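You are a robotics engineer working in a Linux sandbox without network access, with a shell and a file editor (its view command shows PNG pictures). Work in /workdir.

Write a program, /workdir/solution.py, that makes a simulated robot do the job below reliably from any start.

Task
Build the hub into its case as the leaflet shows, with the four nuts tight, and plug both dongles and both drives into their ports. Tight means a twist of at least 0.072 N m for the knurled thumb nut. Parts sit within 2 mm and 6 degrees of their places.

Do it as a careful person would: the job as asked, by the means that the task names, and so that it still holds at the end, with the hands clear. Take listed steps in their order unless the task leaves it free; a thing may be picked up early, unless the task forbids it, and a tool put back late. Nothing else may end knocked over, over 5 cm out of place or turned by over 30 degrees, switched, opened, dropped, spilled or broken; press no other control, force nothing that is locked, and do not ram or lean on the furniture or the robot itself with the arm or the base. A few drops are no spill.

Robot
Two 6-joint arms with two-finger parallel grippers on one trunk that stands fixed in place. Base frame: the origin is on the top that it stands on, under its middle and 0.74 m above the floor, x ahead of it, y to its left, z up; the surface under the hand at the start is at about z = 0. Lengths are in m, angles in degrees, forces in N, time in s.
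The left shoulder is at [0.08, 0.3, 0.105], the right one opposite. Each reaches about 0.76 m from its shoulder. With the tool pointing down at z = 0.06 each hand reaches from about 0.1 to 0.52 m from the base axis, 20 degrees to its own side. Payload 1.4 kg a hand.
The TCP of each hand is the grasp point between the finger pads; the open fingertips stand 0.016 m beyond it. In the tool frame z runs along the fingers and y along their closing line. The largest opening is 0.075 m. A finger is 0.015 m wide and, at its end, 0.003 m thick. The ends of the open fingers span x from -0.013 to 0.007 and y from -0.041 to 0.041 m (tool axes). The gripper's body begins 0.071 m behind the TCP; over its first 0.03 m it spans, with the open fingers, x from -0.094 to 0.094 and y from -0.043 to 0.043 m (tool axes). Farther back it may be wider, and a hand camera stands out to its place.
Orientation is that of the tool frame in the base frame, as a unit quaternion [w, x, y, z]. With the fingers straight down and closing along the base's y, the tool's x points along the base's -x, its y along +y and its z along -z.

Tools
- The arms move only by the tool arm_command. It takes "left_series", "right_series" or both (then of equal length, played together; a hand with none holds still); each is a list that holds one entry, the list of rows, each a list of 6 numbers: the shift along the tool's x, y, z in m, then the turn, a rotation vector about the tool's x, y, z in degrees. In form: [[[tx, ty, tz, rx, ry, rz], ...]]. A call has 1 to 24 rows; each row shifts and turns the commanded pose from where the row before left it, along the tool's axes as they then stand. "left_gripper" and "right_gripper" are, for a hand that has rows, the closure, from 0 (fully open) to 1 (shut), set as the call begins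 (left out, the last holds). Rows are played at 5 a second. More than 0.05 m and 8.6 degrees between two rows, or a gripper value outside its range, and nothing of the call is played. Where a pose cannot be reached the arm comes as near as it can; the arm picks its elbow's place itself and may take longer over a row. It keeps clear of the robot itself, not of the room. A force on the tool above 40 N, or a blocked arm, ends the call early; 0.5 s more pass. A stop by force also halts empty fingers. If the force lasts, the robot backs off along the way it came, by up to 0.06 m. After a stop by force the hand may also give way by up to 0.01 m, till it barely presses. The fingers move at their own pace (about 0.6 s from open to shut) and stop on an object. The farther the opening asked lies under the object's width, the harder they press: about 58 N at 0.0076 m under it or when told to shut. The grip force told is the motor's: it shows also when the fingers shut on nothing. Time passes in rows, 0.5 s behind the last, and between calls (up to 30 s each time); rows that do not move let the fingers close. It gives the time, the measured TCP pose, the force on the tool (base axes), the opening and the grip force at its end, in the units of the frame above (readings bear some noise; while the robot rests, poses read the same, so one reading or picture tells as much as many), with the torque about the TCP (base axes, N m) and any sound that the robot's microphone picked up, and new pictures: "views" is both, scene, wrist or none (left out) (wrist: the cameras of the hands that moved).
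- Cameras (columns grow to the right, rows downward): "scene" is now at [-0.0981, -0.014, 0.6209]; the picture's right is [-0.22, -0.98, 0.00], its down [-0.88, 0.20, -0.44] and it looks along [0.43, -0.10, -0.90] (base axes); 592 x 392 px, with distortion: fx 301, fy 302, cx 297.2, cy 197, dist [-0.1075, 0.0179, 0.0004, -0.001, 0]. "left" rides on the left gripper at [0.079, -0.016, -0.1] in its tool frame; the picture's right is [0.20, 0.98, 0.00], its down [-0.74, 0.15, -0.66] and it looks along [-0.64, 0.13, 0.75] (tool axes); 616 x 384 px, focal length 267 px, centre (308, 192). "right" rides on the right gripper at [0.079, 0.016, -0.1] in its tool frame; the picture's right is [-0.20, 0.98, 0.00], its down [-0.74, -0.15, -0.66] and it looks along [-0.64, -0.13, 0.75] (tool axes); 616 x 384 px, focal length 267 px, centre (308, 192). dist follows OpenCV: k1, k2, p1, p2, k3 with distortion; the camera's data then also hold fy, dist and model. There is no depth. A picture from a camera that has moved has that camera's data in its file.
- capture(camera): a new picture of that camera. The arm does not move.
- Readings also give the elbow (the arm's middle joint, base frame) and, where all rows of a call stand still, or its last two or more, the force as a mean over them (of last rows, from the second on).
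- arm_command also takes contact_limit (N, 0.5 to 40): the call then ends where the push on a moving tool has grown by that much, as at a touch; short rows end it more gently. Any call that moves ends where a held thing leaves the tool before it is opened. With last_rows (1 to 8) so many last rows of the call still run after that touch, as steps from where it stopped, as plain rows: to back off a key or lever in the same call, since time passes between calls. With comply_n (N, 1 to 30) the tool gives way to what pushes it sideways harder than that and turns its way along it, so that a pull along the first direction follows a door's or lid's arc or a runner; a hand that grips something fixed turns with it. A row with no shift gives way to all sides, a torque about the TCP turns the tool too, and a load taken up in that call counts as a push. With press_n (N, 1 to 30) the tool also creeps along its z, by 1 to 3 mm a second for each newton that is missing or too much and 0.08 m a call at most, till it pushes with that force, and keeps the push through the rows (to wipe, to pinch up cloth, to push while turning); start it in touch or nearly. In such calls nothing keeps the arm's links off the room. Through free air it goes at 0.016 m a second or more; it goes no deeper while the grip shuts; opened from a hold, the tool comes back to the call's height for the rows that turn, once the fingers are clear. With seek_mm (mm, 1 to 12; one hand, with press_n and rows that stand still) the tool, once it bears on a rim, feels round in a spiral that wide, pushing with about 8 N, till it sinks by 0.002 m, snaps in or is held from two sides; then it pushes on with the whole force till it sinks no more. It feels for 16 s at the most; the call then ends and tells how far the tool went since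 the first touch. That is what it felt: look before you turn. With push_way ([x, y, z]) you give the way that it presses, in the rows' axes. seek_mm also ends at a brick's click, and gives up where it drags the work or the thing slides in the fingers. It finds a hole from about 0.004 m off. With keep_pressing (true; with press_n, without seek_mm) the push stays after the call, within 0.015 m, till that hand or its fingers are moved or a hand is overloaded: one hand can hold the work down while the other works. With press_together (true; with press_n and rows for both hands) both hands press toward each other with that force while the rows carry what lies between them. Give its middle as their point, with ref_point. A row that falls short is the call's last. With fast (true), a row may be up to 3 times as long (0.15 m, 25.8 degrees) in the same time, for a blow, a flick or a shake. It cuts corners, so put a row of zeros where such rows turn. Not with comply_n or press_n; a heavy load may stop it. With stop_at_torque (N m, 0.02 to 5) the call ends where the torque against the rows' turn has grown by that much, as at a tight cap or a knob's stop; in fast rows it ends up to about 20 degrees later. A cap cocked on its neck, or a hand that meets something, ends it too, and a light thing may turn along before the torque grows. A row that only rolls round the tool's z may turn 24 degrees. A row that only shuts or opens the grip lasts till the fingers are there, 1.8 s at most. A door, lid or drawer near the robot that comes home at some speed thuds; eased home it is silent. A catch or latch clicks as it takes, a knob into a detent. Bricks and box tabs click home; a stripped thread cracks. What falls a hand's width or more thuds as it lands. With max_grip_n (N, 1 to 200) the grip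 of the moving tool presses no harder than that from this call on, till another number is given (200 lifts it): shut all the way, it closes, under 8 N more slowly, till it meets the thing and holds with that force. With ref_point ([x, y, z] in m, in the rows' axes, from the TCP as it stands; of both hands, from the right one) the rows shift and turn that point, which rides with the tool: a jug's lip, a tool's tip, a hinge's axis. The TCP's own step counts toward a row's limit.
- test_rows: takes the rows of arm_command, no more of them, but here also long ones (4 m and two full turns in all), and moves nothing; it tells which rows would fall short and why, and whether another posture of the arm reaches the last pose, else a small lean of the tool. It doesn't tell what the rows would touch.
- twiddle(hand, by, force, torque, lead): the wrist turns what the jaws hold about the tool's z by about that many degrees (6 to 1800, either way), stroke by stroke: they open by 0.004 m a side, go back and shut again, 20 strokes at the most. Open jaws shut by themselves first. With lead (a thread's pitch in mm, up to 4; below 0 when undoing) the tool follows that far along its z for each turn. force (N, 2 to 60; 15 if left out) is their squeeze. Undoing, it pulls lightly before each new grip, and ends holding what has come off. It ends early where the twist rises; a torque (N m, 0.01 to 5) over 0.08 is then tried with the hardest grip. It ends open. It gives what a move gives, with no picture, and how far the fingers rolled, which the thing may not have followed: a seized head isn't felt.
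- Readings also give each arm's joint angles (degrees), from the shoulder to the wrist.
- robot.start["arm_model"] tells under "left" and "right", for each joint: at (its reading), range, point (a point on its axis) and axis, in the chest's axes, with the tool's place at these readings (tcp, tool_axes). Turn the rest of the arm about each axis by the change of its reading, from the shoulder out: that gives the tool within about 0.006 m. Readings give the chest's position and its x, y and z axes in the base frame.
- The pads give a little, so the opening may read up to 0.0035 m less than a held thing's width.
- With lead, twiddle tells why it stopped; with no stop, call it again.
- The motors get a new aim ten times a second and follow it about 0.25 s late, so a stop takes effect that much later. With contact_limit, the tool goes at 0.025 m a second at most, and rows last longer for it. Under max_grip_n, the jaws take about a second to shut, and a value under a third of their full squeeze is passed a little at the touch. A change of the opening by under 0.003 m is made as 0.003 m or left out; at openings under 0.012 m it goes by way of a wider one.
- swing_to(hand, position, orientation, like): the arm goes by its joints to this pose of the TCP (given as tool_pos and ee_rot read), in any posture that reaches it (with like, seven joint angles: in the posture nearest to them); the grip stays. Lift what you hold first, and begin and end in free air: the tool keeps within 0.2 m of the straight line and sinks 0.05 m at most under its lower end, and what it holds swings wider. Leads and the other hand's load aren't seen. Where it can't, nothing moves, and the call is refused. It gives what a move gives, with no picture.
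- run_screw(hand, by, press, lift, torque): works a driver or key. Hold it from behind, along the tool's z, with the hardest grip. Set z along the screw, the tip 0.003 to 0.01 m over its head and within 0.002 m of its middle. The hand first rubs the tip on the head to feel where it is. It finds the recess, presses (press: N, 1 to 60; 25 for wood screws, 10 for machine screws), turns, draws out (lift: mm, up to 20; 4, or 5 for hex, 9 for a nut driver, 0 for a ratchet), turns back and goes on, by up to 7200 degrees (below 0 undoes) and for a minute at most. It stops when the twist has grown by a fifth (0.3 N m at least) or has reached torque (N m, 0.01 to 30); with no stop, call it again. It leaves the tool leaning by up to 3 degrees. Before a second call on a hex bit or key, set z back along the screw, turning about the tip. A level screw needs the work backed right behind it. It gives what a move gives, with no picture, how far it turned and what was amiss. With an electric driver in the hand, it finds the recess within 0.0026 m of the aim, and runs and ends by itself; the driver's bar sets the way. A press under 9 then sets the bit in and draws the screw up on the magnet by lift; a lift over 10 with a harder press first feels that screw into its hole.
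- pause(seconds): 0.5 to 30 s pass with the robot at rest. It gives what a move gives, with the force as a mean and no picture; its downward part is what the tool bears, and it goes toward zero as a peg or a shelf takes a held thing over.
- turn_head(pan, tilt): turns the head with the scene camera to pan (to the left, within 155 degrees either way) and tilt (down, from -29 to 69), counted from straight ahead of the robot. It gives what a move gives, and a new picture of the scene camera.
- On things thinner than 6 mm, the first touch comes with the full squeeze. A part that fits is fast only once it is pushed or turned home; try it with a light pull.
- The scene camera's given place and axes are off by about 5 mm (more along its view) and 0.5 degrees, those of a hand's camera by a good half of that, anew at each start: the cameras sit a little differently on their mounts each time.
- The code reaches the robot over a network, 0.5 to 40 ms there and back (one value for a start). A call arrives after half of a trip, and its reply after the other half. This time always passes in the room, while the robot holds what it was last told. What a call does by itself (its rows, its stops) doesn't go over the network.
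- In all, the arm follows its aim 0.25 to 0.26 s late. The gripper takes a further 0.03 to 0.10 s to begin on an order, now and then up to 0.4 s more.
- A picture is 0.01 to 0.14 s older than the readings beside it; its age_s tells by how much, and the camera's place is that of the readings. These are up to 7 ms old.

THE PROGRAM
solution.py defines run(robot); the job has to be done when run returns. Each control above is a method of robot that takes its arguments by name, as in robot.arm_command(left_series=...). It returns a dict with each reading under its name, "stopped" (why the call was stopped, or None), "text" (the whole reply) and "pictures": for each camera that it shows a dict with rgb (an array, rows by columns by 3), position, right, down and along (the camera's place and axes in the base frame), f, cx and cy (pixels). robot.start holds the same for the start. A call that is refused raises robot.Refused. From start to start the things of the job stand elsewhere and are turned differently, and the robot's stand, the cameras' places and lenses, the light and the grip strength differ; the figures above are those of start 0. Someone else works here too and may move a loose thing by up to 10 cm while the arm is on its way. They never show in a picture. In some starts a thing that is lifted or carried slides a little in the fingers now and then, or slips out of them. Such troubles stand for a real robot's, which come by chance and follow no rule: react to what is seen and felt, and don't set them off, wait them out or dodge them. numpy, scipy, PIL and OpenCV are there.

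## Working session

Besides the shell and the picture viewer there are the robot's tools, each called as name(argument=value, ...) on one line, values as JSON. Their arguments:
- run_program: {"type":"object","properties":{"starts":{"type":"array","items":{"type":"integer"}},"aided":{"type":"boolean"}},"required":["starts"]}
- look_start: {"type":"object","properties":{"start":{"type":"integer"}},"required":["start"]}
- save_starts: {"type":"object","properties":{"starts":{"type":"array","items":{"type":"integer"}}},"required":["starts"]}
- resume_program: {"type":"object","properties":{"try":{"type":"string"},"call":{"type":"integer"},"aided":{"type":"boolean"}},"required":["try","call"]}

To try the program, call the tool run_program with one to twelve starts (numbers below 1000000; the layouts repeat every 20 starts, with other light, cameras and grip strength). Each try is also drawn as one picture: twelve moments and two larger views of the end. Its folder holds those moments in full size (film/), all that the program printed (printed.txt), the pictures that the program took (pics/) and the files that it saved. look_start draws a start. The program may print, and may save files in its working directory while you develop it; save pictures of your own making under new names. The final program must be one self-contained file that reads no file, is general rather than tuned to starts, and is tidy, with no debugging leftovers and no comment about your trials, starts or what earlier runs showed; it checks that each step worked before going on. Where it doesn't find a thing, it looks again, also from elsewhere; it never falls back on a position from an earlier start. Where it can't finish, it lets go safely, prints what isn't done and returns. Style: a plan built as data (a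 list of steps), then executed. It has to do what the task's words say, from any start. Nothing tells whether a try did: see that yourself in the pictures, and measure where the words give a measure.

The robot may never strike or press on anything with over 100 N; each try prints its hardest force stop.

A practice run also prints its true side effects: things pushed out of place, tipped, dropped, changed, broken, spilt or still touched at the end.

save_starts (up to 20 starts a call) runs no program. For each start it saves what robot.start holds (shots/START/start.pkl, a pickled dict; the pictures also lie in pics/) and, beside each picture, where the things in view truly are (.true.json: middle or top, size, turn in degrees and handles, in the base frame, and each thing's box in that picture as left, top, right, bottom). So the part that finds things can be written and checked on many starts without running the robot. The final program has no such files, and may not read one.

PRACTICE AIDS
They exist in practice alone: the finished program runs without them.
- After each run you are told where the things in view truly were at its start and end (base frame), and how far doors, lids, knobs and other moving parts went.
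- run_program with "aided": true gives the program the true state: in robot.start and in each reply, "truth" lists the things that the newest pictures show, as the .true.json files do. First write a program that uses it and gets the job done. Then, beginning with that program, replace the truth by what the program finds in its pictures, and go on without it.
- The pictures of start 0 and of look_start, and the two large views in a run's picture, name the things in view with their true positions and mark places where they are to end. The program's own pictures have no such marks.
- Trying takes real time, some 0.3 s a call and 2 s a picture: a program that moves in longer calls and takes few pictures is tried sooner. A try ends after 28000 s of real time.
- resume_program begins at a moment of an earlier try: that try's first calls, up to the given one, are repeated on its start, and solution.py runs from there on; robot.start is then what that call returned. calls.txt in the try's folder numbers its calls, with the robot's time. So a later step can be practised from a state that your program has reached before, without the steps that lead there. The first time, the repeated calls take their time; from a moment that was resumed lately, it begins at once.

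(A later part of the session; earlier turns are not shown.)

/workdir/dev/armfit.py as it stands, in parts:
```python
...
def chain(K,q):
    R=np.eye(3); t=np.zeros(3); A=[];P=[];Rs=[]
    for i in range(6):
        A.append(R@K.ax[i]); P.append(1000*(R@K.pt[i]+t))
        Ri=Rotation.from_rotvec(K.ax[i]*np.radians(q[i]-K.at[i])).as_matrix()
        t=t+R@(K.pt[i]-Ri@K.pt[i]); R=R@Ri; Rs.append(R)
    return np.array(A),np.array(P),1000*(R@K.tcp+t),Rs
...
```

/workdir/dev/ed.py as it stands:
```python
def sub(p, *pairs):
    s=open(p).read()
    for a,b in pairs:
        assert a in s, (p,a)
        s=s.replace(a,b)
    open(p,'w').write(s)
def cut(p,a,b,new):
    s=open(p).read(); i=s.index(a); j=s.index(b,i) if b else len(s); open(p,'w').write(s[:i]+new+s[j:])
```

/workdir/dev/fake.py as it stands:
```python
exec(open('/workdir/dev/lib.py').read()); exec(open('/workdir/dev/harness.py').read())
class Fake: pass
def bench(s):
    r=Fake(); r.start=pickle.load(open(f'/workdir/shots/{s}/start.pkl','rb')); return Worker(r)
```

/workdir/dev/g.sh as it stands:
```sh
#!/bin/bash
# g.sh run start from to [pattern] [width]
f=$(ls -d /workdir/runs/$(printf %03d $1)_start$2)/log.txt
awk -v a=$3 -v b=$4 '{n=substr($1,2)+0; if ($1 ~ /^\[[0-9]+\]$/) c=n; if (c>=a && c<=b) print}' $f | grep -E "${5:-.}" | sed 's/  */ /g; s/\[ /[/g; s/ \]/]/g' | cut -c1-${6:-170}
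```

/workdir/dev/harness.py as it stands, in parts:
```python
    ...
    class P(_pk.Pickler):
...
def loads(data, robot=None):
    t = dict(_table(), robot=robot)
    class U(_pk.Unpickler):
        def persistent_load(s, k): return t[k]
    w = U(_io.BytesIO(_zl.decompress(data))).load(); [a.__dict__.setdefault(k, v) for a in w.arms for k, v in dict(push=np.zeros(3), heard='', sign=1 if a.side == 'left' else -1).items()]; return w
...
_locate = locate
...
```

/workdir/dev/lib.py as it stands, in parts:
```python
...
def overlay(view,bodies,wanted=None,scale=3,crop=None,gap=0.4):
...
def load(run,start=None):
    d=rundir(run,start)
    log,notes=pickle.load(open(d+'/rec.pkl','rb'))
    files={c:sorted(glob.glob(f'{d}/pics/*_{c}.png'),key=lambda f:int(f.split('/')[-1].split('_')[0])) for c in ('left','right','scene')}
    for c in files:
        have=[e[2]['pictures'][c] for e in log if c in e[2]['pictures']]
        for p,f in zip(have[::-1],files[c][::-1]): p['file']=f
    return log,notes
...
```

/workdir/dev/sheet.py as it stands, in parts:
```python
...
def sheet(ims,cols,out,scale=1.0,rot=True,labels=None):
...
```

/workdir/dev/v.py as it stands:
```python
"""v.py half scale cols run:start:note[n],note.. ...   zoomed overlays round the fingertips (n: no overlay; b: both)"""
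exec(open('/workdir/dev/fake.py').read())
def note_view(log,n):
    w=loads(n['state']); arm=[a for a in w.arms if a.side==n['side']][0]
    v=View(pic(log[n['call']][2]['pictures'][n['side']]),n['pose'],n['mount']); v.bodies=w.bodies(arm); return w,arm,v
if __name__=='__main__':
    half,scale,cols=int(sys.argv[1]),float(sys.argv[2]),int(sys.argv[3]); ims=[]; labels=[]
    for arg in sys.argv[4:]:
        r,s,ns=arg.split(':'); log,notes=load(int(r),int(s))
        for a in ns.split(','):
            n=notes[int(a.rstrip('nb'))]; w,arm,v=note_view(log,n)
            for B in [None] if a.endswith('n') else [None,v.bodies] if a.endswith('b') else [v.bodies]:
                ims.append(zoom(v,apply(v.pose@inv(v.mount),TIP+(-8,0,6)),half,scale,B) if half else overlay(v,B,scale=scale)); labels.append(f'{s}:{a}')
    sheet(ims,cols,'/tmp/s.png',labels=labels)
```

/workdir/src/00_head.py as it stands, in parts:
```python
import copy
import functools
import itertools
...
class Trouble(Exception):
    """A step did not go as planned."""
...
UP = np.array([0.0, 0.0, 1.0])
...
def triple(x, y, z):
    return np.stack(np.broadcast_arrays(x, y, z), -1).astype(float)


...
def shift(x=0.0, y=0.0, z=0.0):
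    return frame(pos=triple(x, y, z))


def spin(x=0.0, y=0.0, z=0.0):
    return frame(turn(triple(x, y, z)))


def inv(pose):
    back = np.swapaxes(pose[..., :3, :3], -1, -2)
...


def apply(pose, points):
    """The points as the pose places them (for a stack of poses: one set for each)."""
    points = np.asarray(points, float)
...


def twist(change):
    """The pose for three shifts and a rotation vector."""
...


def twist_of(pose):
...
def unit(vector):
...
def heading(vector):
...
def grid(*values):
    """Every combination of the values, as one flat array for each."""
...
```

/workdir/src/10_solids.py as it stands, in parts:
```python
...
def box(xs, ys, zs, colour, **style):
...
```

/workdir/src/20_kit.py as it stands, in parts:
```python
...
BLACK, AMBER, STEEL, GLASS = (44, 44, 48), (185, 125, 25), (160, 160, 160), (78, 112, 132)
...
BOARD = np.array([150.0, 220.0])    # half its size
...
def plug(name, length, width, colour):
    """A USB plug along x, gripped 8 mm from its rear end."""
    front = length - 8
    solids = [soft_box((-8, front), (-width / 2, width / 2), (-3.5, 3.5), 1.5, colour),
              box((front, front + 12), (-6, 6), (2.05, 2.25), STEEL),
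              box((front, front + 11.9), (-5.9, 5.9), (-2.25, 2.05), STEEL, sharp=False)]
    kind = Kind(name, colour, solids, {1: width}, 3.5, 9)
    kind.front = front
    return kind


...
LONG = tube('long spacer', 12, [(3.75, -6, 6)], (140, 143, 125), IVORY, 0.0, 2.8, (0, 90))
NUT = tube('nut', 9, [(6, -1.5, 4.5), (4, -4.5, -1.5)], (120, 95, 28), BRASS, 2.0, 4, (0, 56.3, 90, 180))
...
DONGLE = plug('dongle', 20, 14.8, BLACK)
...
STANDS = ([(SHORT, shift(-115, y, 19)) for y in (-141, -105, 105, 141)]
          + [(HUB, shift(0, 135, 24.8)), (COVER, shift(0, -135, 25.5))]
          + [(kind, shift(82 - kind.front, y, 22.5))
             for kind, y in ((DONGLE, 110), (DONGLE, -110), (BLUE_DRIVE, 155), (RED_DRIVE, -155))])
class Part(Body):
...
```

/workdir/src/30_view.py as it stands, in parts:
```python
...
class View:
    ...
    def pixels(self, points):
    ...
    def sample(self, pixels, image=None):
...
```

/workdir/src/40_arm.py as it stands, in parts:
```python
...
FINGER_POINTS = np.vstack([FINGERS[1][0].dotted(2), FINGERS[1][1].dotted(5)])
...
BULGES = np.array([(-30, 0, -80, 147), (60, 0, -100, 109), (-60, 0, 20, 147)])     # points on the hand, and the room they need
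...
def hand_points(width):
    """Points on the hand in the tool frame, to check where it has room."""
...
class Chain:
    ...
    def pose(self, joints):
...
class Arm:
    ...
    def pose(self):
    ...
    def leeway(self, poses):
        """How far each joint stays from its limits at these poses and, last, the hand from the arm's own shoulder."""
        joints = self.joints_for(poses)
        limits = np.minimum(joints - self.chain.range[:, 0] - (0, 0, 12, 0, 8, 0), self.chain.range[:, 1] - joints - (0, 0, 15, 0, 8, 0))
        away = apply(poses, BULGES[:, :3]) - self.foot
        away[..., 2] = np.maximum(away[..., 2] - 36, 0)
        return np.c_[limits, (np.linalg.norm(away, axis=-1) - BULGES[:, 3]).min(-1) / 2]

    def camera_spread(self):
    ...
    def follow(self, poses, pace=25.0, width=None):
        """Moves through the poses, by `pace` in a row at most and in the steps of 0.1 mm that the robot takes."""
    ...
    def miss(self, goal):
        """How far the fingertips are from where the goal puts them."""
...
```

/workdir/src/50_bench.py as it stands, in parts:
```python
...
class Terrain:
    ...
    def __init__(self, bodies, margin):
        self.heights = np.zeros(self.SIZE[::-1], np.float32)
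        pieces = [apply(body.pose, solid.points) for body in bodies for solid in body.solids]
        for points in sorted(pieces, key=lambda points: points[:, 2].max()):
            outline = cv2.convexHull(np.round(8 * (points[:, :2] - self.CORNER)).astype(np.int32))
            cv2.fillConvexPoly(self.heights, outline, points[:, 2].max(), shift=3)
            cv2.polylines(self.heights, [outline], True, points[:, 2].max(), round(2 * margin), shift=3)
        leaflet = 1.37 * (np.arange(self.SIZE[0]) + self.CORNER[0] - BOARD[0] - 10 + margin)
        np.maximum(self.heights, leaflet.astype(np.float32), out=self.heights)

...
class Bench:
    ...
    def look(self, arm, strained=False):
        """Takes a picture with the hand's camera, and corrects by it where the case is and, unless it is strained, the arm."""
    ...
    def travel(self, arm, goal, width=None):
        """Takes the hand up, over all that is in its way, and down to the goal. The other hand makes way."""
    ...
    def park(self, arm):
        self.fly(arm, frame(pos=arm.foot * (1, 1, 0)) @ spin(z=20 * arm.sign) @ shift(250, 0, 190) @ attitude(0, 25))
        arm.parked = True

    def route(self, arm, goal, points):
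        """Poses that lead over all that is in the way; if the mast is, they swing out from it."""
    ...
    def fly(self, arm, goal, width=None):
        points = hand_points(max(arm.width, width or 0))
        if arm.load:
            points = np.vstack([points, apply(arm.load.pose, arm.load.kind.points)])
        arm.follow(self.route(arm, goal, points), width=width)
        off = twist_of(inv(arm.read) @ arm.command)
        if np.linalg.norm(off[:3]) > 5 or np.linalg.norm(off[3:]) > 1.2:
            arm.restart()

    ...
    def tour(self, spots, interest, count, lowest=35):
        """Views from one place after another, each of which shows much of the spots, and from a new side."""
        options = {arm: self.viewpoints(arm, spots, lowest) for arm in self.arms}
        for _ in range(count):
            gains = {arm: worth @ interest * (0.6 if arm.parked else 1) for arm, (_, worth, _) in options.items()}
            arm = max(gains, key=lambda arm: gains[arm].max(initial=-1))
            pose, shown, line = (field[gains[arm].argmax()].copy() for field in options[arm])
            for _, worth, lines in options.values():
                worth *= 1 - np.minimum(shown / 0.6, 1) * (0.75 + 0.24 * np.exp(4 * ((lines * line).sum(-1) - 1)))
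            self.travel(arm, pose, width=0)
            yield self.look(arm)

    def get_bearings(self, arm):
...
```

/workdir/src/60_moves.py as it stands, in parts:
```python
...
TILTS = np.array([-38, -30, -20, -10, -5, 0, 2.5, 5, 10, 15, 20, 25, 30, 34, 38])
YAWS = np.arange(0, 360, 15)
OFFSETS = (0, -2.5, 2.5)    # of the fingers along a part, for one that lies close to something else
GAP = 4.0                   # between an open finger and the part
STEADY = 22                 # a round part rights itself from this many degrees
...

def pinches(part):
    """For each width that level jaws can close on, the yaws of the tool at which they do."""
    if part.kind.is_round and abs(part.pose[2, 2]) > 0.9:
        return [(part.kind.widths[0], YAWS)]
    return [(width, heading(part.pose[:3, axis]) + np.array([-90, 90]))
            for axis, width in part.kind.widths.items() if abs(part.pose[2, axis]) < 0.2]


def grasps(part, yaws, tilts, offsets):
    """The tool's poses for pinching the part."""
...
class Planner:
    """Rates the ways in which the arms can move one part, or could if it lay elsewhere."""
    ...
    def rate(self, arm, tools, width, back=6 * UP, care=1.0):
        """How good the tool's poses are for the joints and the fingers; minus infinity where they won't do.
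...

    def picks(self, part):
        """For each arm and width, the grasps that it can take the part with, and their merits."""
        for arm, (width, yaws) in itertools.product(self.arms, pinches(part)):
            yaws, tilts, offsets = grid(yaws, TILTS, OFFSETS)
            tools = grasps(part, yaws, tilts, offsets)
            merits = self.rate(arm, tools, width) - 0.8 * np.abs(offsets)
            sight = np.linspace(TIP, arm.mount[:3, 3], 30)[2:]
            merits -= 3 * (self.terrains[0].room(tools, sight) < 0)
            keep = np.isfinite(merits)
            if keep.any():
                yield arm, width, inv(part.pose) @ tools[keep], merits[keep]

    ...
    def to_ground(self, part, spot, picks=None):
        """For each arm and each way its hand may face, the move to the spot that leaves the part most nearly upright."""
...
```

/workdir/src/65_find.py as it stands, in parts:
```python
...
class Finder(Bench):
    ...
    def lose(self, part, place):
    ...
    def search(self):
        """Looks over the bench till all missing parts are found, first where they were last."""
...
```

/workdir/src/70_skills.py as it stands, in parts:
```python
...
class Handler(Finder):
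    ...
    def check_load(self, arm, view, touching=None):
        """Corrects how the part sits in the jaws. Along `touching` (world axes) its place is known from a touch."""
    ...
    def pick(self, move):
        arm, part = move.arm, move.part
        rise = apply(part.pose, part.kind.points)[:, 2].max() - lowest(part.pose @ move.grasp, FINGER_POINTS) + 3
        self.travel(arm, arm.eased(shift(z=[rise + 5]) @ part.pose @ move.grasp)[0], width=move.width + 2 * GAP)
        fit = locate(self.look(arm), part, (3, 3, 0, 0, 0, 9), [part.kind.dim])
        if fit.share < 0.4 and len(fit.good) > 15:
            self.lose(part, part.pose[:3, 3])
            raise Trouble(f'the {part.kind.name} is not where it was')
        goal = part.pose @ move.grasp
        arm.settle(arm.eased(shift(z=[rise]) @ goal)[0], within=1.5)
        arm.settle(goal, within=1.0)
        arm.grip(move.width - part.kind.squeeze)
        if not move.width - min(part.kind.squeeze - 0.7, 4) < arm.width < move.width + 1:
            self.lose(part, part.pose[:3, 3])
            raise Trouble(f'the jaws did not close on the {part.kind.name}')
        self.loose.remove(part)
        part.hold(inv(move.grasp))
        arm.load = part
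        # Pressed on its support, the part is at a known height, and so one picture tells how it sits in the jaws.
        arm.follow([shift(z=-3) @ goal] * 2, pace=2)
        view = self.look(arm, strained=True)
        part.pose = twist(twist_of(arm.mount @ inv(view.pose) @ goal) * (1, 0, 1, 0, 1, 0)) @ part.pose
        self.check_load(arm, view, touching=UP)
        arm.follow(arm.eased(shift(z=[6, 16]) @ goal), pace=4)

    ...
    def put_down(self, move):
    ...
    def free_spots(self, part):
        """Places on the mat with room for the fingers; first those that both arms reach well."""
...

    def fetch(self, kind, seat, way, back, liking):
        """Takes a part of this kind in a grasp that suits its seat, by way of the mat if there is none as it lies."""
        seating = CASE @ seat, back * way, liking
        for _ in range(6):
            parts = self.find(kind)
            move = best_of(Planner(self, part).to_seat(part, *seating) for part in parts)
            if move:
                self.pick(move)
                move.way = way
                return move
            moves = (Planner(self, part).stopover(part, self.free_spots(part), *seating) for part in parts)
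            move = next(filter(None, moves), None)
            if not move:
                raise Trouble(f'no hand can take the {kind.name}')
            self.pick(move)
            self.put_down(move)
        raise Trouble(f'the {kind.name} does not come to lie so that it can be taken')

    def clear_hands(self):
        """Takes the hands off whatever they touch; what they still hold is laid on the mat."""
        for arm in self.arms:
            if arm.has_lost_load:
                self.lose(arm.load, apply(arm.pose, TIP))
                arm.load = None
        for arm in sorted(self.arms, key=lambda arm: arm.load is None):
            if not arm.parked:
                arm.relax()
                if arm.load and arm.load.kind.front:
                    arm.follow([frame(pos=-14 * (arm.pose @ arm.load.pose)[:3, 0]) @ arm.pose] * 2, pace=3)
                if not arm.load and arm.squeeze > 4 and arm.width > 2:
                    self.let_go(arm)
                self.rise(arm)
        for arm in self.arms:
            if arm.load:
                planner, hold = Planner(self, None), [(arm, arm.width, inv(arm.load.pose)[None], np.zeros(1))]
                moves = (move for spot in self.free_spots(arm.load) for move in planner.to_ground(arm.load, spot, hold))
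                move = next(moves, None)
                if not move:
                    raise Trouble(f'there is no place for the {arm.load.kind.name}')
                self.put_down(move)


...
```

```bash
cd /workdir && cat > /tmp/a.py <<'EOF'
exec(open('/workdir/dev/v.py').read().rsplit("\nif __"+"name__",1)[0])
log,notes=load(29,23)
c=np.array([157,-163,6.])
d=[(np.linalg.norm(n['pose'][:3,3]-c),k) for k,n in enumerate(notes) for p in [apply(inv(n['pose']),c)] if abs(p[0]/p[2])<1.05 and abs(p[1]/p[2])<0.6 and p[2]>0]
ims=[]
for dist,k in sorted(d)[:2]:
    w,arm,v=note_view(log,notes[k]); ims.append(overlay(v,None,scale=1.15))
sheet(ims,2,'/tmp/s.png')
for s in (23,21,22,24,25,28,31,33,39):
    log,_=load(29,s); T=log[0][2]['truth']; b=[t for t in T if 'board' in t['name']][0]; l=[t for t in T if 'leaflet' in t['name']][0]; print(s,1000*(np.array(l['centre'])-b['centre']),{k:v for k,v in l.items() if k not in ('name','centre')})
EOF
OMP_NUM_THREADS=1 python /tmp/a.py
```

```text
23 [269.  19. 118.] {'size': [0.42, 0.193, 0.265], 'yaw': -89.0, 'tilt': 0, 'foot_top_z': [0.0, 0.265]}
21 [274. -13. 118.] {'size': [0.42, 0.193, 0.265], 'yaw': -91.0, 'tilt': 0, 'foot_top_z': [0.0, 0.265]}
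22 [276.  23. 118.] {'size': [0.42, 0.193, 0.265], 'yaw': -90.0, 'tilt': 0, 'foot_top_z': [0.0, 0.265]}
24 [264.  23. 118.] {'size': [0.42, 0.193, 0.265], 'yaw': -89.0, 'tilt': 0, 'foot_top_z': [0.0, 0.265]}
25 [270.   2. 118.] {'size': [0.42, 0.193, 0.265], 'yaw': -91.0, 'tilt': 0, 'foot_top_z': [0.0, 0.265]}
28 [268.  11. 118.] {'size': [0.42, 0.193, 0.265], 'yaw': -91.0, 'tilt': 0, 'foot_top_z': [0.0, 0.265]}
31 [265.  -6. 118.] {'size': [0.42, 0.193, 0.265], 'yaw': -91.0, 'tilt': 0, 'foot_top_z': [0.0, 0.265]}
33 [267.  23. 118.] {'size': [0.42, 0.193, 0.265], 'yaw': -90.0, 'tilt': 0, 'foot_top_z': [0.0, 0.265]}
39 [265.   0. 118.] {'size': [0.42, 0.193, 0.265], 'yaw': -90.0, 'tilt': 0, 'foot_top_z': [0.0, 0.265]}
```

View /tmp/s.png

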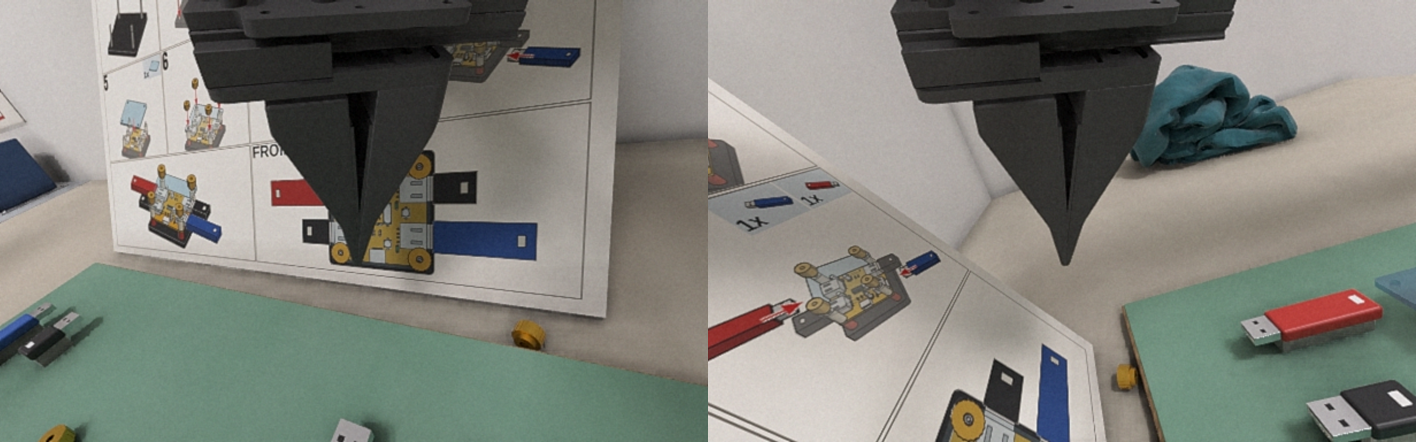

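```bash
cd /workdir && cat > /tmp/a.py <<'EOF'
exec(open('/workdir/dev/v.py').read().rsplit("\nif __"+"name__",1)[0])
log,notes=load(29,23)
w=loads(notes[-1]['state']); part=[p for p in w.loose if p.kind is NUT][0]; print(part.pose[:3,3],part.pose[:3,2])
pl=Planner(w,part); arm=w.arms[1]
for width,yaws in pinches(part):
    for yaw in yaws:
        print('width',width,'yaw',round(yaw))
        for off in (-4,-2.5,0,2.5,4):
            tools=grasps(part,np.full(len(TILTS),yaw),TILTS,np.full(len(TILTS),off))
            pts=np.vstack([hand_points(width+2*GAP),hand_points(width+1)[:2*len(FINGER_POINTS)]])
            room=pl.terrains[0].room(tools,pts); lee=arm.leeway(tools).min(1)
            print('  ',off,' '.join('%d:%.1f'%(t,r) for t,r,l in zip(TILTS,room,lee) if l>1.5))
EOF
OMP_NUM_THREADS=1 python /tmp/a.py
```

```text
[ 156.94 -162.18    6.  ] [ 0.95 -0.32  0.  ]
width 12 yaw -19
   -4 2:-36.3 5:-26.8 10:-9.8 15:-9.5 20:-9.6 25:-9.7 30:-9.7 34:-9.7 38:-9.7
   -2.5 2:-37.6 5:-29.5 10:-11.2 15:-9.5 20:-9.6 25:-9.7 30:-9.7 34:-9.7 38:-9.7
   0 2:-40.4 5:-32.3 10:-13.9 15:-9.4 20:-9.6 25:-8.0 30:-8.2 34:-6.8 38:-6.9
   2.5 2:-44.5 5:-35.0 10:-18.0 15:-9.1 20:-8.3 25:-7.5 30:-8.1 34:-7.5 38:-6.9
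   4 2:-45.9 5:-37.8 10:-19.4 15:-10.5 20:-11.1 25:-10.3 30:-9.5 34:-8.9 38:-8.2
width 12 yaw 161
   -4 
   -2.5 
   0 
   2.5 
   4 
width 9 yaw -109
   -4 -38:-39.7 -30:-10.8 -20:-11.5 -10:-12.9 -5:-13.6 0:-14.4 2:-14.5 5:-18.5
   -2.5 -38:-39.7 -30:-21.7 -20:-11.2 -10:-12.9 -5:-12.3 0:-13.0 2:-13.2 5:-18.5
   0 -38:-39.7 -30:-21.7 -20:-9.8 -10:-11.5 -5:-12.3 0:-11.7 2:-11.8 5:-17.2
   2.5 -38:-50.8 -30:-21.7 -20:-9.0 -10:-10.1 -5:-10.9 0:-11.7 2:-11.8 5:-15.8 10:-27.4
   4 -38:-50.8 -30:-33.8 -20:-9.0 -10:-10.1 -5:-9.5 0:-10.3 2:-10.4 5:-15.8 10:-26.0
width 9 yaw 71
   -4 -5:-15.8 0:-8.8 2:-9.0 5:-9.1 10:-9.3 15:-9.5 20:-9.6 25:-15.0 30:-33.8 34:-42.3 38:-50.8
   -2.5 0:-8.8 2:-9.0 5:-9.1 10:-9.3 15:-9.5 20:-9.6 25:-15.0 30:-26.7 34:-42.3 38:-50.8
   0 0:-8.8 2:-9.0 5:-9.1 10:-9.3 15:-9.5 20:-9.7 25:-15.0 30:-26.7 34:-36.3 38:-45.9
   2.5 0:-10.1 2:-9.9 5:-9.7 10:-9.6 15:-10.2 20:-10.2 25:-15.0 30:-26.7 34:-36.3 38:-45.9
   4 0:-10.5 2:-10.9 5:-10.6 10:-10.4 15:-10.9 20:-11.1 25:-15.0 30:-26.7 34:-36.3 38:-45.9
```

```bash
cd /workdir && cat > dev/conf.py <<'EOF'
import sys,glob,re,collections
D=collections.defaultdict(list); P=collections.defaultdict(list)
for f in sorted(glob.glob(f'/workdir/runs/{int(sys.argv[1]):03d}_*/log.txt')):
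    kind=None
    for l in open(f):
        if 'STEP' in l: kind=' '.join(l.split('[')[1].split()[4:]); D[kind].append([]); P[kind].append(0)
        if ' peck ' in l: P[kind][-1]+=1
        m=re.search(r' confirm (\S+) (\d+) \[(.*)\]',l)
        if m: D[kind][-1].append('%d%s'%(100*float(m[1]),'' if max(abs(float(x)) for x in m[3].split())<0.9 else '(%.1f)'%max((float(x) for x in m[3].split()),key=abs)))
for k,v in D.items(): print(k,':',' '.join('/'.join(x) for x in v)); print('    pecks',''.join(str(min(p,9)) for p in P[k]))
EOF
python dev/conf.py 29; dev/g.sh 29 28 480 520 "locate|identify|RETRY|pick" 170; dev/g.sh 29 21 795 830 . 150 | head -14
```

```text
short spacer : 89 87 89 92 89 91 89 87 88 91 87 91 82 92 90 83 88 75 88 87 77 91 88 71 54 89 91 83 60(-1.1) 91 81 88 91 89 89 79
    pecks 111111111121111111111111112111121111
hub : 75 56 52 38/45 76 53 63 59 62
    pecks 111111321
long spacer : 75 73 86 73 71 75 86 68 75 53 78 76 60 42(1.1) 81 72 79 63 89 71 67 60 83 78 39/56 61 74(-1.1) 70 76 69  73 76 76 76
    pecks 22121212122411112222321121111101111
cover : 90 94 82 87 95 90 88 85
    pecks 11111111
nut : 88 86 80 78 83 82 86 93 90 88 86  81 90 85 80 84 92 73 87 82 90 74 81 90 85 92 84 92 88 82 79
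    pecks 11311511111011113121111111111111
dongle : 46 48(-1.7) 43(-4.8)/41(-1.4) 72 17/86 34/49 42 33/36/57 25/79 22/61 0/8/0/0/0 31/83 5/19/28/20/41(2.8)
    pecks 1171111112111
red drive : 92 88 79 90(1.2) 90
    pecks 11111
blue drive : 71 84 82 71 85
    pecks 11312
[483] locate nut note 159 share 0.57 n 66 [-33.56 -23.24 60.88] [0. 0.34 -0.02 0. 0. 0.]
[491] locate nut note 161 share 0.82 n 42 [-33.45 -22.98 60.41] [-0.13 0.2 -0.19 0. 0. 0.]
[491] pick nut left [28.28 52.19 14.75] lean 0.0 yaw,tilt [75. 0.] -> [-33.4 23.4 60.6] [60. 0.] merit -3.49
[493] locate nut note 163 share 0.0 n 62 [28.28 52.19 14.75] [0. 0. 0. 0. 0. 0.]
[493] TROUBLE in pick : the nut is not where it was
[493] RETRY the nut is not where it was
[506] identify nut [99.28 9.07 14.75] | 0 0.93 0.82 [98.01 9.74] 0 | 56 0.77 0.46 [99.41 9.84] -76 | 90 0.84 0.47 [97.14 8.76] 176 | 180 0.81 0.57 [96.64 8.94] 0
[506] pick nut left [115.93 178.33 14.75] lean 0.0 yaw,tilt [-0. 0.] -> [-33.4 23.4 60.6] [60. 0.] merit -3.81
[508] locate nut note 170 share 0.78 n 65 [115.93 177.79 14.75] [-0. -0.54 0. 0. 0. 0.]
[796] look right note 226 placed share 0.9 n 152 [0.78 0.57 0.58 -0.04 -0.02 0.07] [0. 0. 0. 0. 0. 0.]
[796] locate nut note 227 share 0.76 n 77 [34.57 -225.53 6.] [0.06 0. -0.18 0. -5.14 -0.]
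[802] grip 8 9.0 4.2
[804] look right note 228 placed share 0.94 n 96 [-0.54 2.6 -2.26 0.63 0.09 -0.25] [0. 0. 0. 0. 0. 0.]
[804] load note 229 share 0.24 n 46 [0.55 0. 17.22] [0. 0. 0. 0. 0. 0.]
[805] ! arm_command stopped in row 6 (right hand): the held thing left the tool; the commanded pose is now the measured one ['stopped in row 6 (right 
[805] TROUBLE in pick : the nut has slipped out of the fingers
[805] RETRY the nut has slipped out of the fingers
[810] look right note 230 placed share 0.81 n 468 [-0.1 -0.4 -0.04 -0.19 -0.2 -0.04] [0.01 -0.08 0. 0. 0. -0.1]
[813] look right note 231 placed share 0.87 n 237 [0.54 -0.25 -0.6 0.03 0.12 0.1] [0. 0. 0. 0. 0. 0.]
[816] look right note 232 placed share 0.6 n 439 [-0.02 0.43 0.48 0.08 0.07 -0.] [0. 0. 0. 0. 0. 0.]
[818] look right note 233 placed share 0.63 n 434 [-0.2 0.47 0.3 0.06 -0.08 -0.08] [0. 0. 0. 0. 0. 0.]
[818] identify nut [33.36 -226.33 4.55] | 0 0.70 0.38 [33.57 -226.52] 0 | 56 0.65 0.44 [34. -225.51] -26 | 90 0.72 0.70 [33.56 -225.72] -1 | 180 0.68 
[818] pick nut right [33.56 -225.72 6.] lean 90.0 yaw,tilt [-90.59 10.] -> [-125. -75. 16.2] [120. 10.] merit -36.12
```

```bash
cd /workdir && cat > /tmp/a.py <<'EOF'
exec(open('/workdir/dev/v.py').read().rsplit("\nif __"+"name__",1)[0])
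ims=[];labels=[]
for s in (22,28):
  log,notes=load(29,s)
  for kind,pose in STANDS[6:9:2]:
    c=pose[:3,3]
    d=[(np.linalg.norm(n['pose'][:3,3]-c)/unit(n['pose'][:3,3]-c)[2],k) for k,n in enumerate(notes[:200]) for p in [apply(inv(n['pose']),c)] if abs(p[0]/p[2])<1.0 and abs(p[1]/p[2])<0.55 and p[2]>0 and abs(p[0]/p[2])>0.8*p[1]/p[2]+0.35]
    for dist,k in sorted(d)[:1]:
        w,arm,v=note_view(log,notes[k]); part=Part(kind,pose.copy()); v.bodies=[b for b in v.bodies if not (isinstance(b,Part) and np.linalg.norm(b.pose[:3,3]-c)<3)]
        f=_locate(v,part,(1,1,0,0,0,2))
        X,Y=np.meshgrid(np.arange(-12,28,0.1),np.arange(-10,10,0.1)); im=v.sample(v.pixels(apply(inv(v.pose)@part.pose,triple(X,Y,3.5).reshape(-1,3))).reshape(X.shape+(2,)))
        im=np.clip(im*1.5,0,255).astype(np.uint8); im[::50,::10]=(0,255,0); im[::10,20::50]=(0,255,0); ims.append(im[::-1,::-1]); labels.append(f'{s} {dist:.0f} {f.share:.2f}')
sheet(ims,2,'/tmp/s.png',labels=labels)
EOF
OMP_NUM_THREADS=1 python /tmp/a.py
```

```text
(no output)
```

View /tmp/s.png

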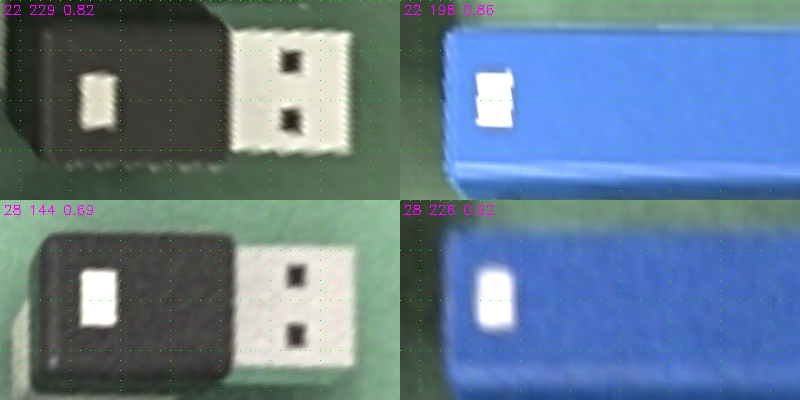

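```bash
cd /workdir && cat > /tmp/e.py <<'EOF'
exec(open('/workdir/dev/ed.py').read())
sub('src/20_kit.py',
("""              box((front, front + 12), (-6, 6), (2.05, 2.25), STEEL),
""","""              box((-4, -0.6), (-2.6, 2.6), (3.45, 3.55), STEEL), box((front, front + 12), (-6, 6), (2.05, 2.25), STEEL),
"""),('"""A USB plug along x, gripped 8 mm from its rear end."""','"""A USB plug along x with a label on its back, gripped 8 mm from its rear end."""'))
EOF
python /tmp/e.py; cat > dev/plugfit.py <<'EOF'
exec(open('/workdir/dev/v.py').read().rsplit("\nif __"+"name__",1)[0])
import sys
cases=[]
for s in (21,22,24,25,28,29,39):
    log,notes=load(29,s); first=None
    for k,n in enumerate(notes):
        if n['tag']!='load' or n['call']<900: continue
        w,arm,v=note_view(log,notes[k-1])
        if arm.load.kind is not DONGLE: continue
        z=(v.pose@inv(v.mount)@arm.load.pose)[2,3]
        if z<30:
            arm.load.pose=twist(twist_of(arm.mount@inv(v.pose)@w.attempted)*0)@arm.load.pose
            a=[a for a in loads(n['state']).arms if a.side==n['side']][0]; first=a.load.pose; cnt=0
            arm.load.pose=first.copy(); f=w.check_load(arm,v,touching=UP); P=v.pose@inv(v.mount)@arm.load.pose
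            print(s,k,'pick share %.2f n %d'%(f.share,len(f.good)),'pos',P[:3,3],'pitch %.1f'%np.degrees(np.arcsin(P[2,0]))); first=arm.load.pose.copy(); continue
        cnt+=1
        if cnt>2: continue
        out=[]
        for dx,dz,p in ((0,0,0),(0,1.5,0),(0,-1.5,0),(0,0,5),(0,0,-5),(0,2,-5)):
            arm.load.pose=first@shift(dx,0,dz)@spin(y=p); f=w.check_load(arm,v); tip=apply(inv(first)@arm.load.pose,(24,0,0))-(24,0,0); out.append('%.2f %4.1f %4.1f'%(f.share,tip[0],tip[2]))
        print('    ',k,' | '.join(out))
EOF
OMP_NUM_THREADS=1 python dev/plugfit.py
```

```text
21 275 pick share 0.86 n 54 pos [ 69.71 110.06  22.49] pitch -0.3
     277 0.60  0.0 -0.1 | 0.60 -0.3 -0.0 | 0.60  0.4 -0.2 | 0.52 -0.0 -1.4 | 0.60  0.2 -0.3 | 0.60 -0.5 -0.1
21 283 pick share 0.73 n 52 pos [  70.48 -110.03   22.51] pitch 0.1
     285 0.65  0.1 -0.2 | 0.65 -0.3  0.1 | 0.73  0.4 -0.4 | 0.58 -0.1 -1.5 | 0.60  0.1  2.5 | 0.60 -0.7  6.9
22 303 pick share 0.61 n 54 pos [ 69.44 109.35  22.43] pitch -0.3
     305 0.59  0.1 -0.0 | 0.54 -0.3  0.3 | 0.60  0.4 -0.2 | 0.59 -0.1 -0.4 | 0.53  0.0  2.4 | 0.59 -0.3 -0.2
     307 0.60  0.1 -0.1 | 0.55 -0.3  0.2 | 0.61  0.4 -0.2 | 0.61 -0.1 -0.4 | 0.60 -0.0 -0.3 | 0.60 -0.4 -0.2
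22 325 pick share 0.77 n 57 pos [  70.68 -111.59   22.53] pitch 0.2
     327 0.67  0.1 -0.3 | 0.68 -0.3 -0.1 | 0.66  0.5 -0.4 | 0.64 -0.0 -1.2 | 0.69 -0.5  7.3 | 0.73 -0.6  7.3
24 283 pick share 0.65 n 51 pos [ 70.01 109.23  22.48] pitch -0.4
     285 0.60  0.0  0.0 | 0.57 -0.3  0.2 | 0.56  0.4 -0.2 | 0.62 -0.1 -0.2 | 0.57  0.1 -0.0 | 0.45 -0.4  3.1
24 293 pick share 0.87 n 67 pos [  70.54 -108.69   22.52] pitch 0.4
     295 0.74  0.1 -0.3 | 0.78 -0.4 -0.1 | 0.75  0.6 -0.5 | 0.73 -0.1 -1.2 | 0.77 -0.1 -0.4 | 0.77 -0.4 -0.3
25 283 pick share 0.83 n 49 pos [ 69.41 110.39  22.44] pitch -0.1
     285 0.60  0.1 -0.1 | 0.61 -0.3  0.1 | 0.60  0.4 -0.2 | 0.49 -0.0 -1.5 | 0.59 -0.1 -0.2 | 0.60 -0.3 -0.3
25 291 pick share 0.56 n 45 pos [  74.17 -108.06   22.47] pitch -0.8
     293 0.64 -0.0 -0.1 | 0.60 -0.4  0.3 | 0.60  0.4 -0.4 | 0.65 -0.6 -0.1 | 0.55  0.0  2.4 | 0.60 -0.5  3.1
28 258 pick share 0.72 n 47 pos [ 70.78 109.27  22.53] pitch 0.0
     260 0.57  0.0  0.0 | 0.59 -0.3  0.2 | 0.56  0.4 -0.1 | 0.55 -0.2 -0.0 | 0.45  0.0  2.4 | 0.51 -0.4  3.1
28 268 pick share 0.85 n 69 pos [  70.43 -109.4    22.53] pitch -0.7
     270 0.79  0.1 -0.3 | 0.79 -0.4 -0.1 | 0.78  0.6 -0.5 | 0.70 -0.1 -1.2 | 0.78  0.0 -0.4 | 0.77 -0.4 -0.3
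     272 0.70  0.1 -0.2 | 0.71 -0.4 -0.0 | 0.70  0.5 -0.4 | 0.67  0.2 -0.4 | 0.55  0.2  2.4 | 0.69 -0.1 -0.3
29 269 pick share 0.64 n 52 pos [ 69.65 110.08  22.37] pitch -0.9
     271 0.60  0.0 -0.1 | 0.60 -0.3  0.2 | 0.63  0.4 -0.3 | 0.62 -0.1 -0.3 | 0.62  0.1 -0.2 | 0.57 -0.5 -0.1
39 245 pick share 0.80 n 51 pos [ 69.62 109.76  22.44] pitch -0.6
     247 0.63  0.0 -0.1 | 0.61 -0.3  0.0 | 0.62  0.4 -0.2 | 0.56 -0.0 -1.3 | 0.63 -0.0 -0.2 | 0.60 -0.4 -0.1
39 255 pick share 0.66 n 53 pos [  69.31 -109.18   22.53] pitch -0.1
     257 0.61  0.1 -0.1 | 0.67  0.2 -0.6 | 0.61  0.5 -0.4 | 0.59 -0.0 -1.5 | 0.52  0.1  2.5 | 0.53  0.0  6.8
```

```bash
cd /workdir && cat > /tmp/e.py <<'EOF'
exec(open('/workdir/dev/ed.py').read())
sub('src/40_arm.py',
('''        """How far each joint stays from its limits at these poses and, last, the hand from the arm's own shoulder."""''',
 '''        """How far each joint stays from its limits at these poses and, last, the hand from its own shoulder and the other one."""'''),
("""        return np.c_[limits, (np.linalg.norm(away, axis=-1) - BULGES[:, 3]).min(-1) / 2]
""","""        apart = (apply(poses, np.outer((0, -130, -260), UP)) - apply(self.base, self.chain.points[0] * (1, -1, 1)))[..., :2]
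        return np.c_[limits, (np.linalg.norm(away, axis=-1) - BULGES[:, 3]).min(-1) / 2, (np.linalg.norm(apart, axis=-1).min(-1) - 200) / 2]
"""))
sub('src/50_bench.py',
("spin(z=20 * arm.sign)","spin(z=40 * arm.sign)"),
("- BOARD[0] - 10 + margin)","- BOARD[0] - 15 + margin)"),
("""        arm.follow(self.route(arm, goal, points), width=width)
""","""        poses = np.array(self.route(arm, goal, points))
        try:
            arm.follow(poses, width=width)
        except Trouble:
            if not arm.has_lost_load:
                arm.follow(poses[np.linalg.norm(arm.miss(poses), axis=1).argmin()::-1][1:5])
            raise
"""),
("""            self.travel(arm, pose, width=0)
            yield self.look(arm)
""","""            with contextlib.suppress(Trouble):
                self.travel(arm, pose, width=0)
                yield self.look(arm)
"""))
sub('src/00_head.py',("import copy\n","import contextlib\nimport copy\n"))
sub('src/60_moves.py',
("""OFFSETS = (0, -2.5, 2.5)    # of the fingers along a part, for one that lies close to something else
""",""),
('''def pinches(part):
    """For each width that level jaws can close on, the yaws of the tool at which they do."""''',
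'''def pinches(part, skews):
    """For each width that level jaws can close on, the yaws of the tool at which they do."""'''),
("heading(part.pose[:3, axis]) + np.array([-90, 90]))","heading(part.pose[:3, axis]) + np.add(*grid((-90, 90), skews)))"),
('''    def picks(self, part):
        """For each arm and width, the grasps that it can take the part with, and their merits."""
        for arm, (width, yaws) in itertools.product(self.arms, pinches(part)):
            yaws, tilts, offsets = grid(yaws, TILTS, OFFSETS)
            tools = grasps(part, yaws, tilts, offsets)
            merits = self.rate(arm, tools, width) - 0.8 * np.abs(offsets)
''','''    def picks(self, part, offsets=(0, -2.5, 2.5), skews=(0,)):
        """For each arm and width, the grasps that it can take the part with, and their merits.

        Where the part lies close to something else, the fingers may take it off its middle or askew.
        """
        for arm, (width, yaws) in itertools.product(self.arms, pinches(part, skews)):
            yaws, tilts, aside = grid(yaws, TILTS, offsets)
            tools = grasps(part, yaws, tilts, aside)
            across = apply(inv(tools) @ part.pose, part.kind.points)
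            merits = self.rate(arm, tools, width) - 0.8 * np.abs(aside) - np.ptp(across[..., 1], axis=1) + width
            merits[(across[..., 0].min(1) > 0) | (across[..., 0].max(1) < 0)] = -np.inf
'''))
sub('src/70_skills.py',
("if not move.width - min(part.kind.squeeze - 0.7, 4) < arm.width < move.width + 1:",
 "if arm.squeeze < 8 or not move.width - 4.5 < arm.width < np.ptp(apply(inv(move.grasp), part.kind.points)[:, 1]) + 1:"),
('''    def fetch(self''','''    def lay_aside(self, part, picks):
        """The move that lays a part on the mat in one of these grasps."""
        planner = Planner(self, part)
        for spot in self.free_spots(part) if picks else []:
            for move in planner.to_ground(part, spot, picks):
                return move
        raise Trouble(f'no hand can move the {part.kind.name}')

    def dislodge(self, part):
        """Gets a part out of a corner in which no proper grasp fits, and looks how it has come to lie."""
        move = self.lay_aside(part, list(Planner(self, part).picks(part, (0, -2, 2, -3.5, 3.5, -5, 5, -9, 9), (0, -10, 10, -20, 20, -32, 32))))
        self.pick(move)
        self.put_down(move)
        self.lose(self.loose[-1], move.goal[:3, 3])
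        self.search()

    def fetch(self'''),
("""            if not move:
                raise Trouble(f'no hand can take the {kind.name}')
            self.pick(move)
            self.put_down(move)
""","""            if move:
                self.pick(move)
                self.put_down(move)
            else:
                self.dislodge(parts[0])
"""),
("""                planner, hold = Planner(self, None), [(arm, arm.width, inv(arm.load.pose)[None], np.zeros(1))]
                moves = (move for spot in self.free_spots(arm.load) for move in planner.to_ground(arm.load, spot, hold))
                move = next(moves, None)
                if not move:
                    raise Trouble(f'there is no place for the {arm.load.kind.name}')
                self.put_down(move)
""","""                self.put_down(self.lay_aside(arm.load, [(arm, arm.width, inv(arm.load.pose)[None], np.zeros(1))]))
"""))
EOF
python /tmp/e.py; grep -h "grip" runs/029_start2[1458]/log.txt | awk '$5>0.5 {k=sprintf("%.0f",$3); n[k]++; if(!(k in mn)||$5<mn[k])mn[k]=$5; if($5>mx[k])mx[k]=$5; if(!(k in w)||$4<w[k])w[k]=$4; if($4>W[k])W[k]=$4} END{for(k in n)print k,n[k],"force",mn[k],mx[k],"width",w[k],W[k]}' | sort -n
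cat > dev/edge.py <<'EOF'
exec(open('/workdir/dev/fake.py').read())
rng=np.random.default_rng(int(sys.argv[2]))
for s in map(int,sys.argv[1].split(',')):
    w=bench(s); base=list(w.loose); out=[]
    for i in range(int(sys.argv[3])):
        kind=(NUT,LONG)[i%3==2]; side=('far','far','left','right','near')[rng.integers(5)]; rest=rng.choice(len(kind.rests),p=(.1,.1,.6,.2) if kind is NUT else (.2,.8))
        pose=shift(0,0,kind.heights[rest])@spin(z=rng.uniform(0,360))@spin(x=kind.rests[rest]); pts=apply(pose,kind.points); g=rng.uniform(0,1.5)
        xy={'far':(150-pts[:,0].min()+g,rng.uniform(-210,210)),'near':(-150-pts[:,0].max()-g,rng.uniform(-190,190)),'left':(rng.uniform(-140,140),220-pts[:,1].min()+g),'right':(rng.uniform(-140,140),-220-pts[:,1].max()-g)}[side]
        part=Part(kind,shift(*xy)@pose); w.loose=base+[part]; pl=Planner(w,part); t=time.time()
        r='ok' if list(pl.picks(part)) else 'skew' if list(pl.picks(part,(0, -2, 2, -3.5, 3.5, -5, 5, -9, 9), (0, -10, 10, -20, 20, -32, 32))) else 'NONE'
        out.append(r)
        if r=='NONE': print(s,kind.name,side,kind.rests[rest],part.pose[:2,3].round(),'axis yaw %.0f'%heading(part.pose[:3,2]),'%.1fs'%(time.time()-t))
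    print(s,{r:out.count(r) for r in set(out)})
EOF
OMP_NUM_THREADS=1 python dev/edge.py 3,11,0,1 0 25
```

```text
3 159 force 32.3 49.0 width 10.1 10.9
5 32 force 9.0 50.4 width 6.0 6.7
6 8 force 35.8 49.2 width 13.7 14.0
7 12 force 37.6 51.6 width 14.7 15.1
8 23 force 4.2 28.7 width 9.0 11.1
50 4 force 26.9 34.2 width 53.7 53.8
54 4 force 22.9 27.0 width 57.0 57.3
3 long spacer near 90 [-156. -179.] axis yaw 105 0.2s
3 nut far 90.0 [158. 209.] axis yaw 132 0.2s
3 nut far 90.0 [158. 140.] axis yaw 134 0.1s
3 long spacer far 90 [157. -95.] axis yaw -62 0.2s
3 nut far 180.0 [157. -29.] axis yaw -69 0.2s
3 nut far 90.0 [159.   4.] axis yaw -139 0.1s
3 {'ok': 7, 'NONE': 6, 'skew': 12}
11 nut far 180.0 [ 157. -156.] axis yaw -174 0.2s
11 nut far 180.0 [157. 121.] axis yaw -59 0.2s
11 nut near 180.0 [-156.   96.] axis yaw 36 0.3s
11 long spacer near 90 [-156.   82.] axis yaw 111 0.3s
11 nut far 90.0 [156.  91.] axis yaw -41 0.3s
11 long spacer near 90 [-155. -183.] axis yaw 82 0.1s
11 {'NONE': 6, 'ok': 7, 'skew': 12}
0 nut right 56.3 [  51. -227.] axis yaw -143 0.1s
0 long spacer near 90 [-156.  148.] axis yaw -96 0.1s
0 nut far 56.3 [157. 133.] axis yaw -48 0.1s
0 long spacer far 90 [ 155. -133.] axis yaw -86 0.2s
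0 long spacer far 90 [158.  -7.] axis yaw 27 0.2s
0 {'skew': 13, 'NONE': 5, 'ok': 7}
1 nut far 56.3 [156.  14.] axis yaw -46 0.1s
1 long spacer far 90 [158.  67.] axis yaw 130 0.2s
1 nut far 90.0 [156. -74.] axis yaw -43 0.1s
1 long spacer far 90 [156.  80.] axis yaw 180 0.2s
1 nut far 180.0 [ 156. -108.] axis yaw -81 0.1s
1 long spacer near 90 [-158.  171.] axis yaw 61 0.1s
1 nut far 180.0 [ 157. -204.] axis yaw 64 0.2s
1 nut far 180.0 [157.  41.] axis yaw -18 0.2s
1 long spacer far 90 [156. 173.] axis yaw -106 0.2s
1 {'skew': 10, 'NONE': 9, 'ok': 6}
```

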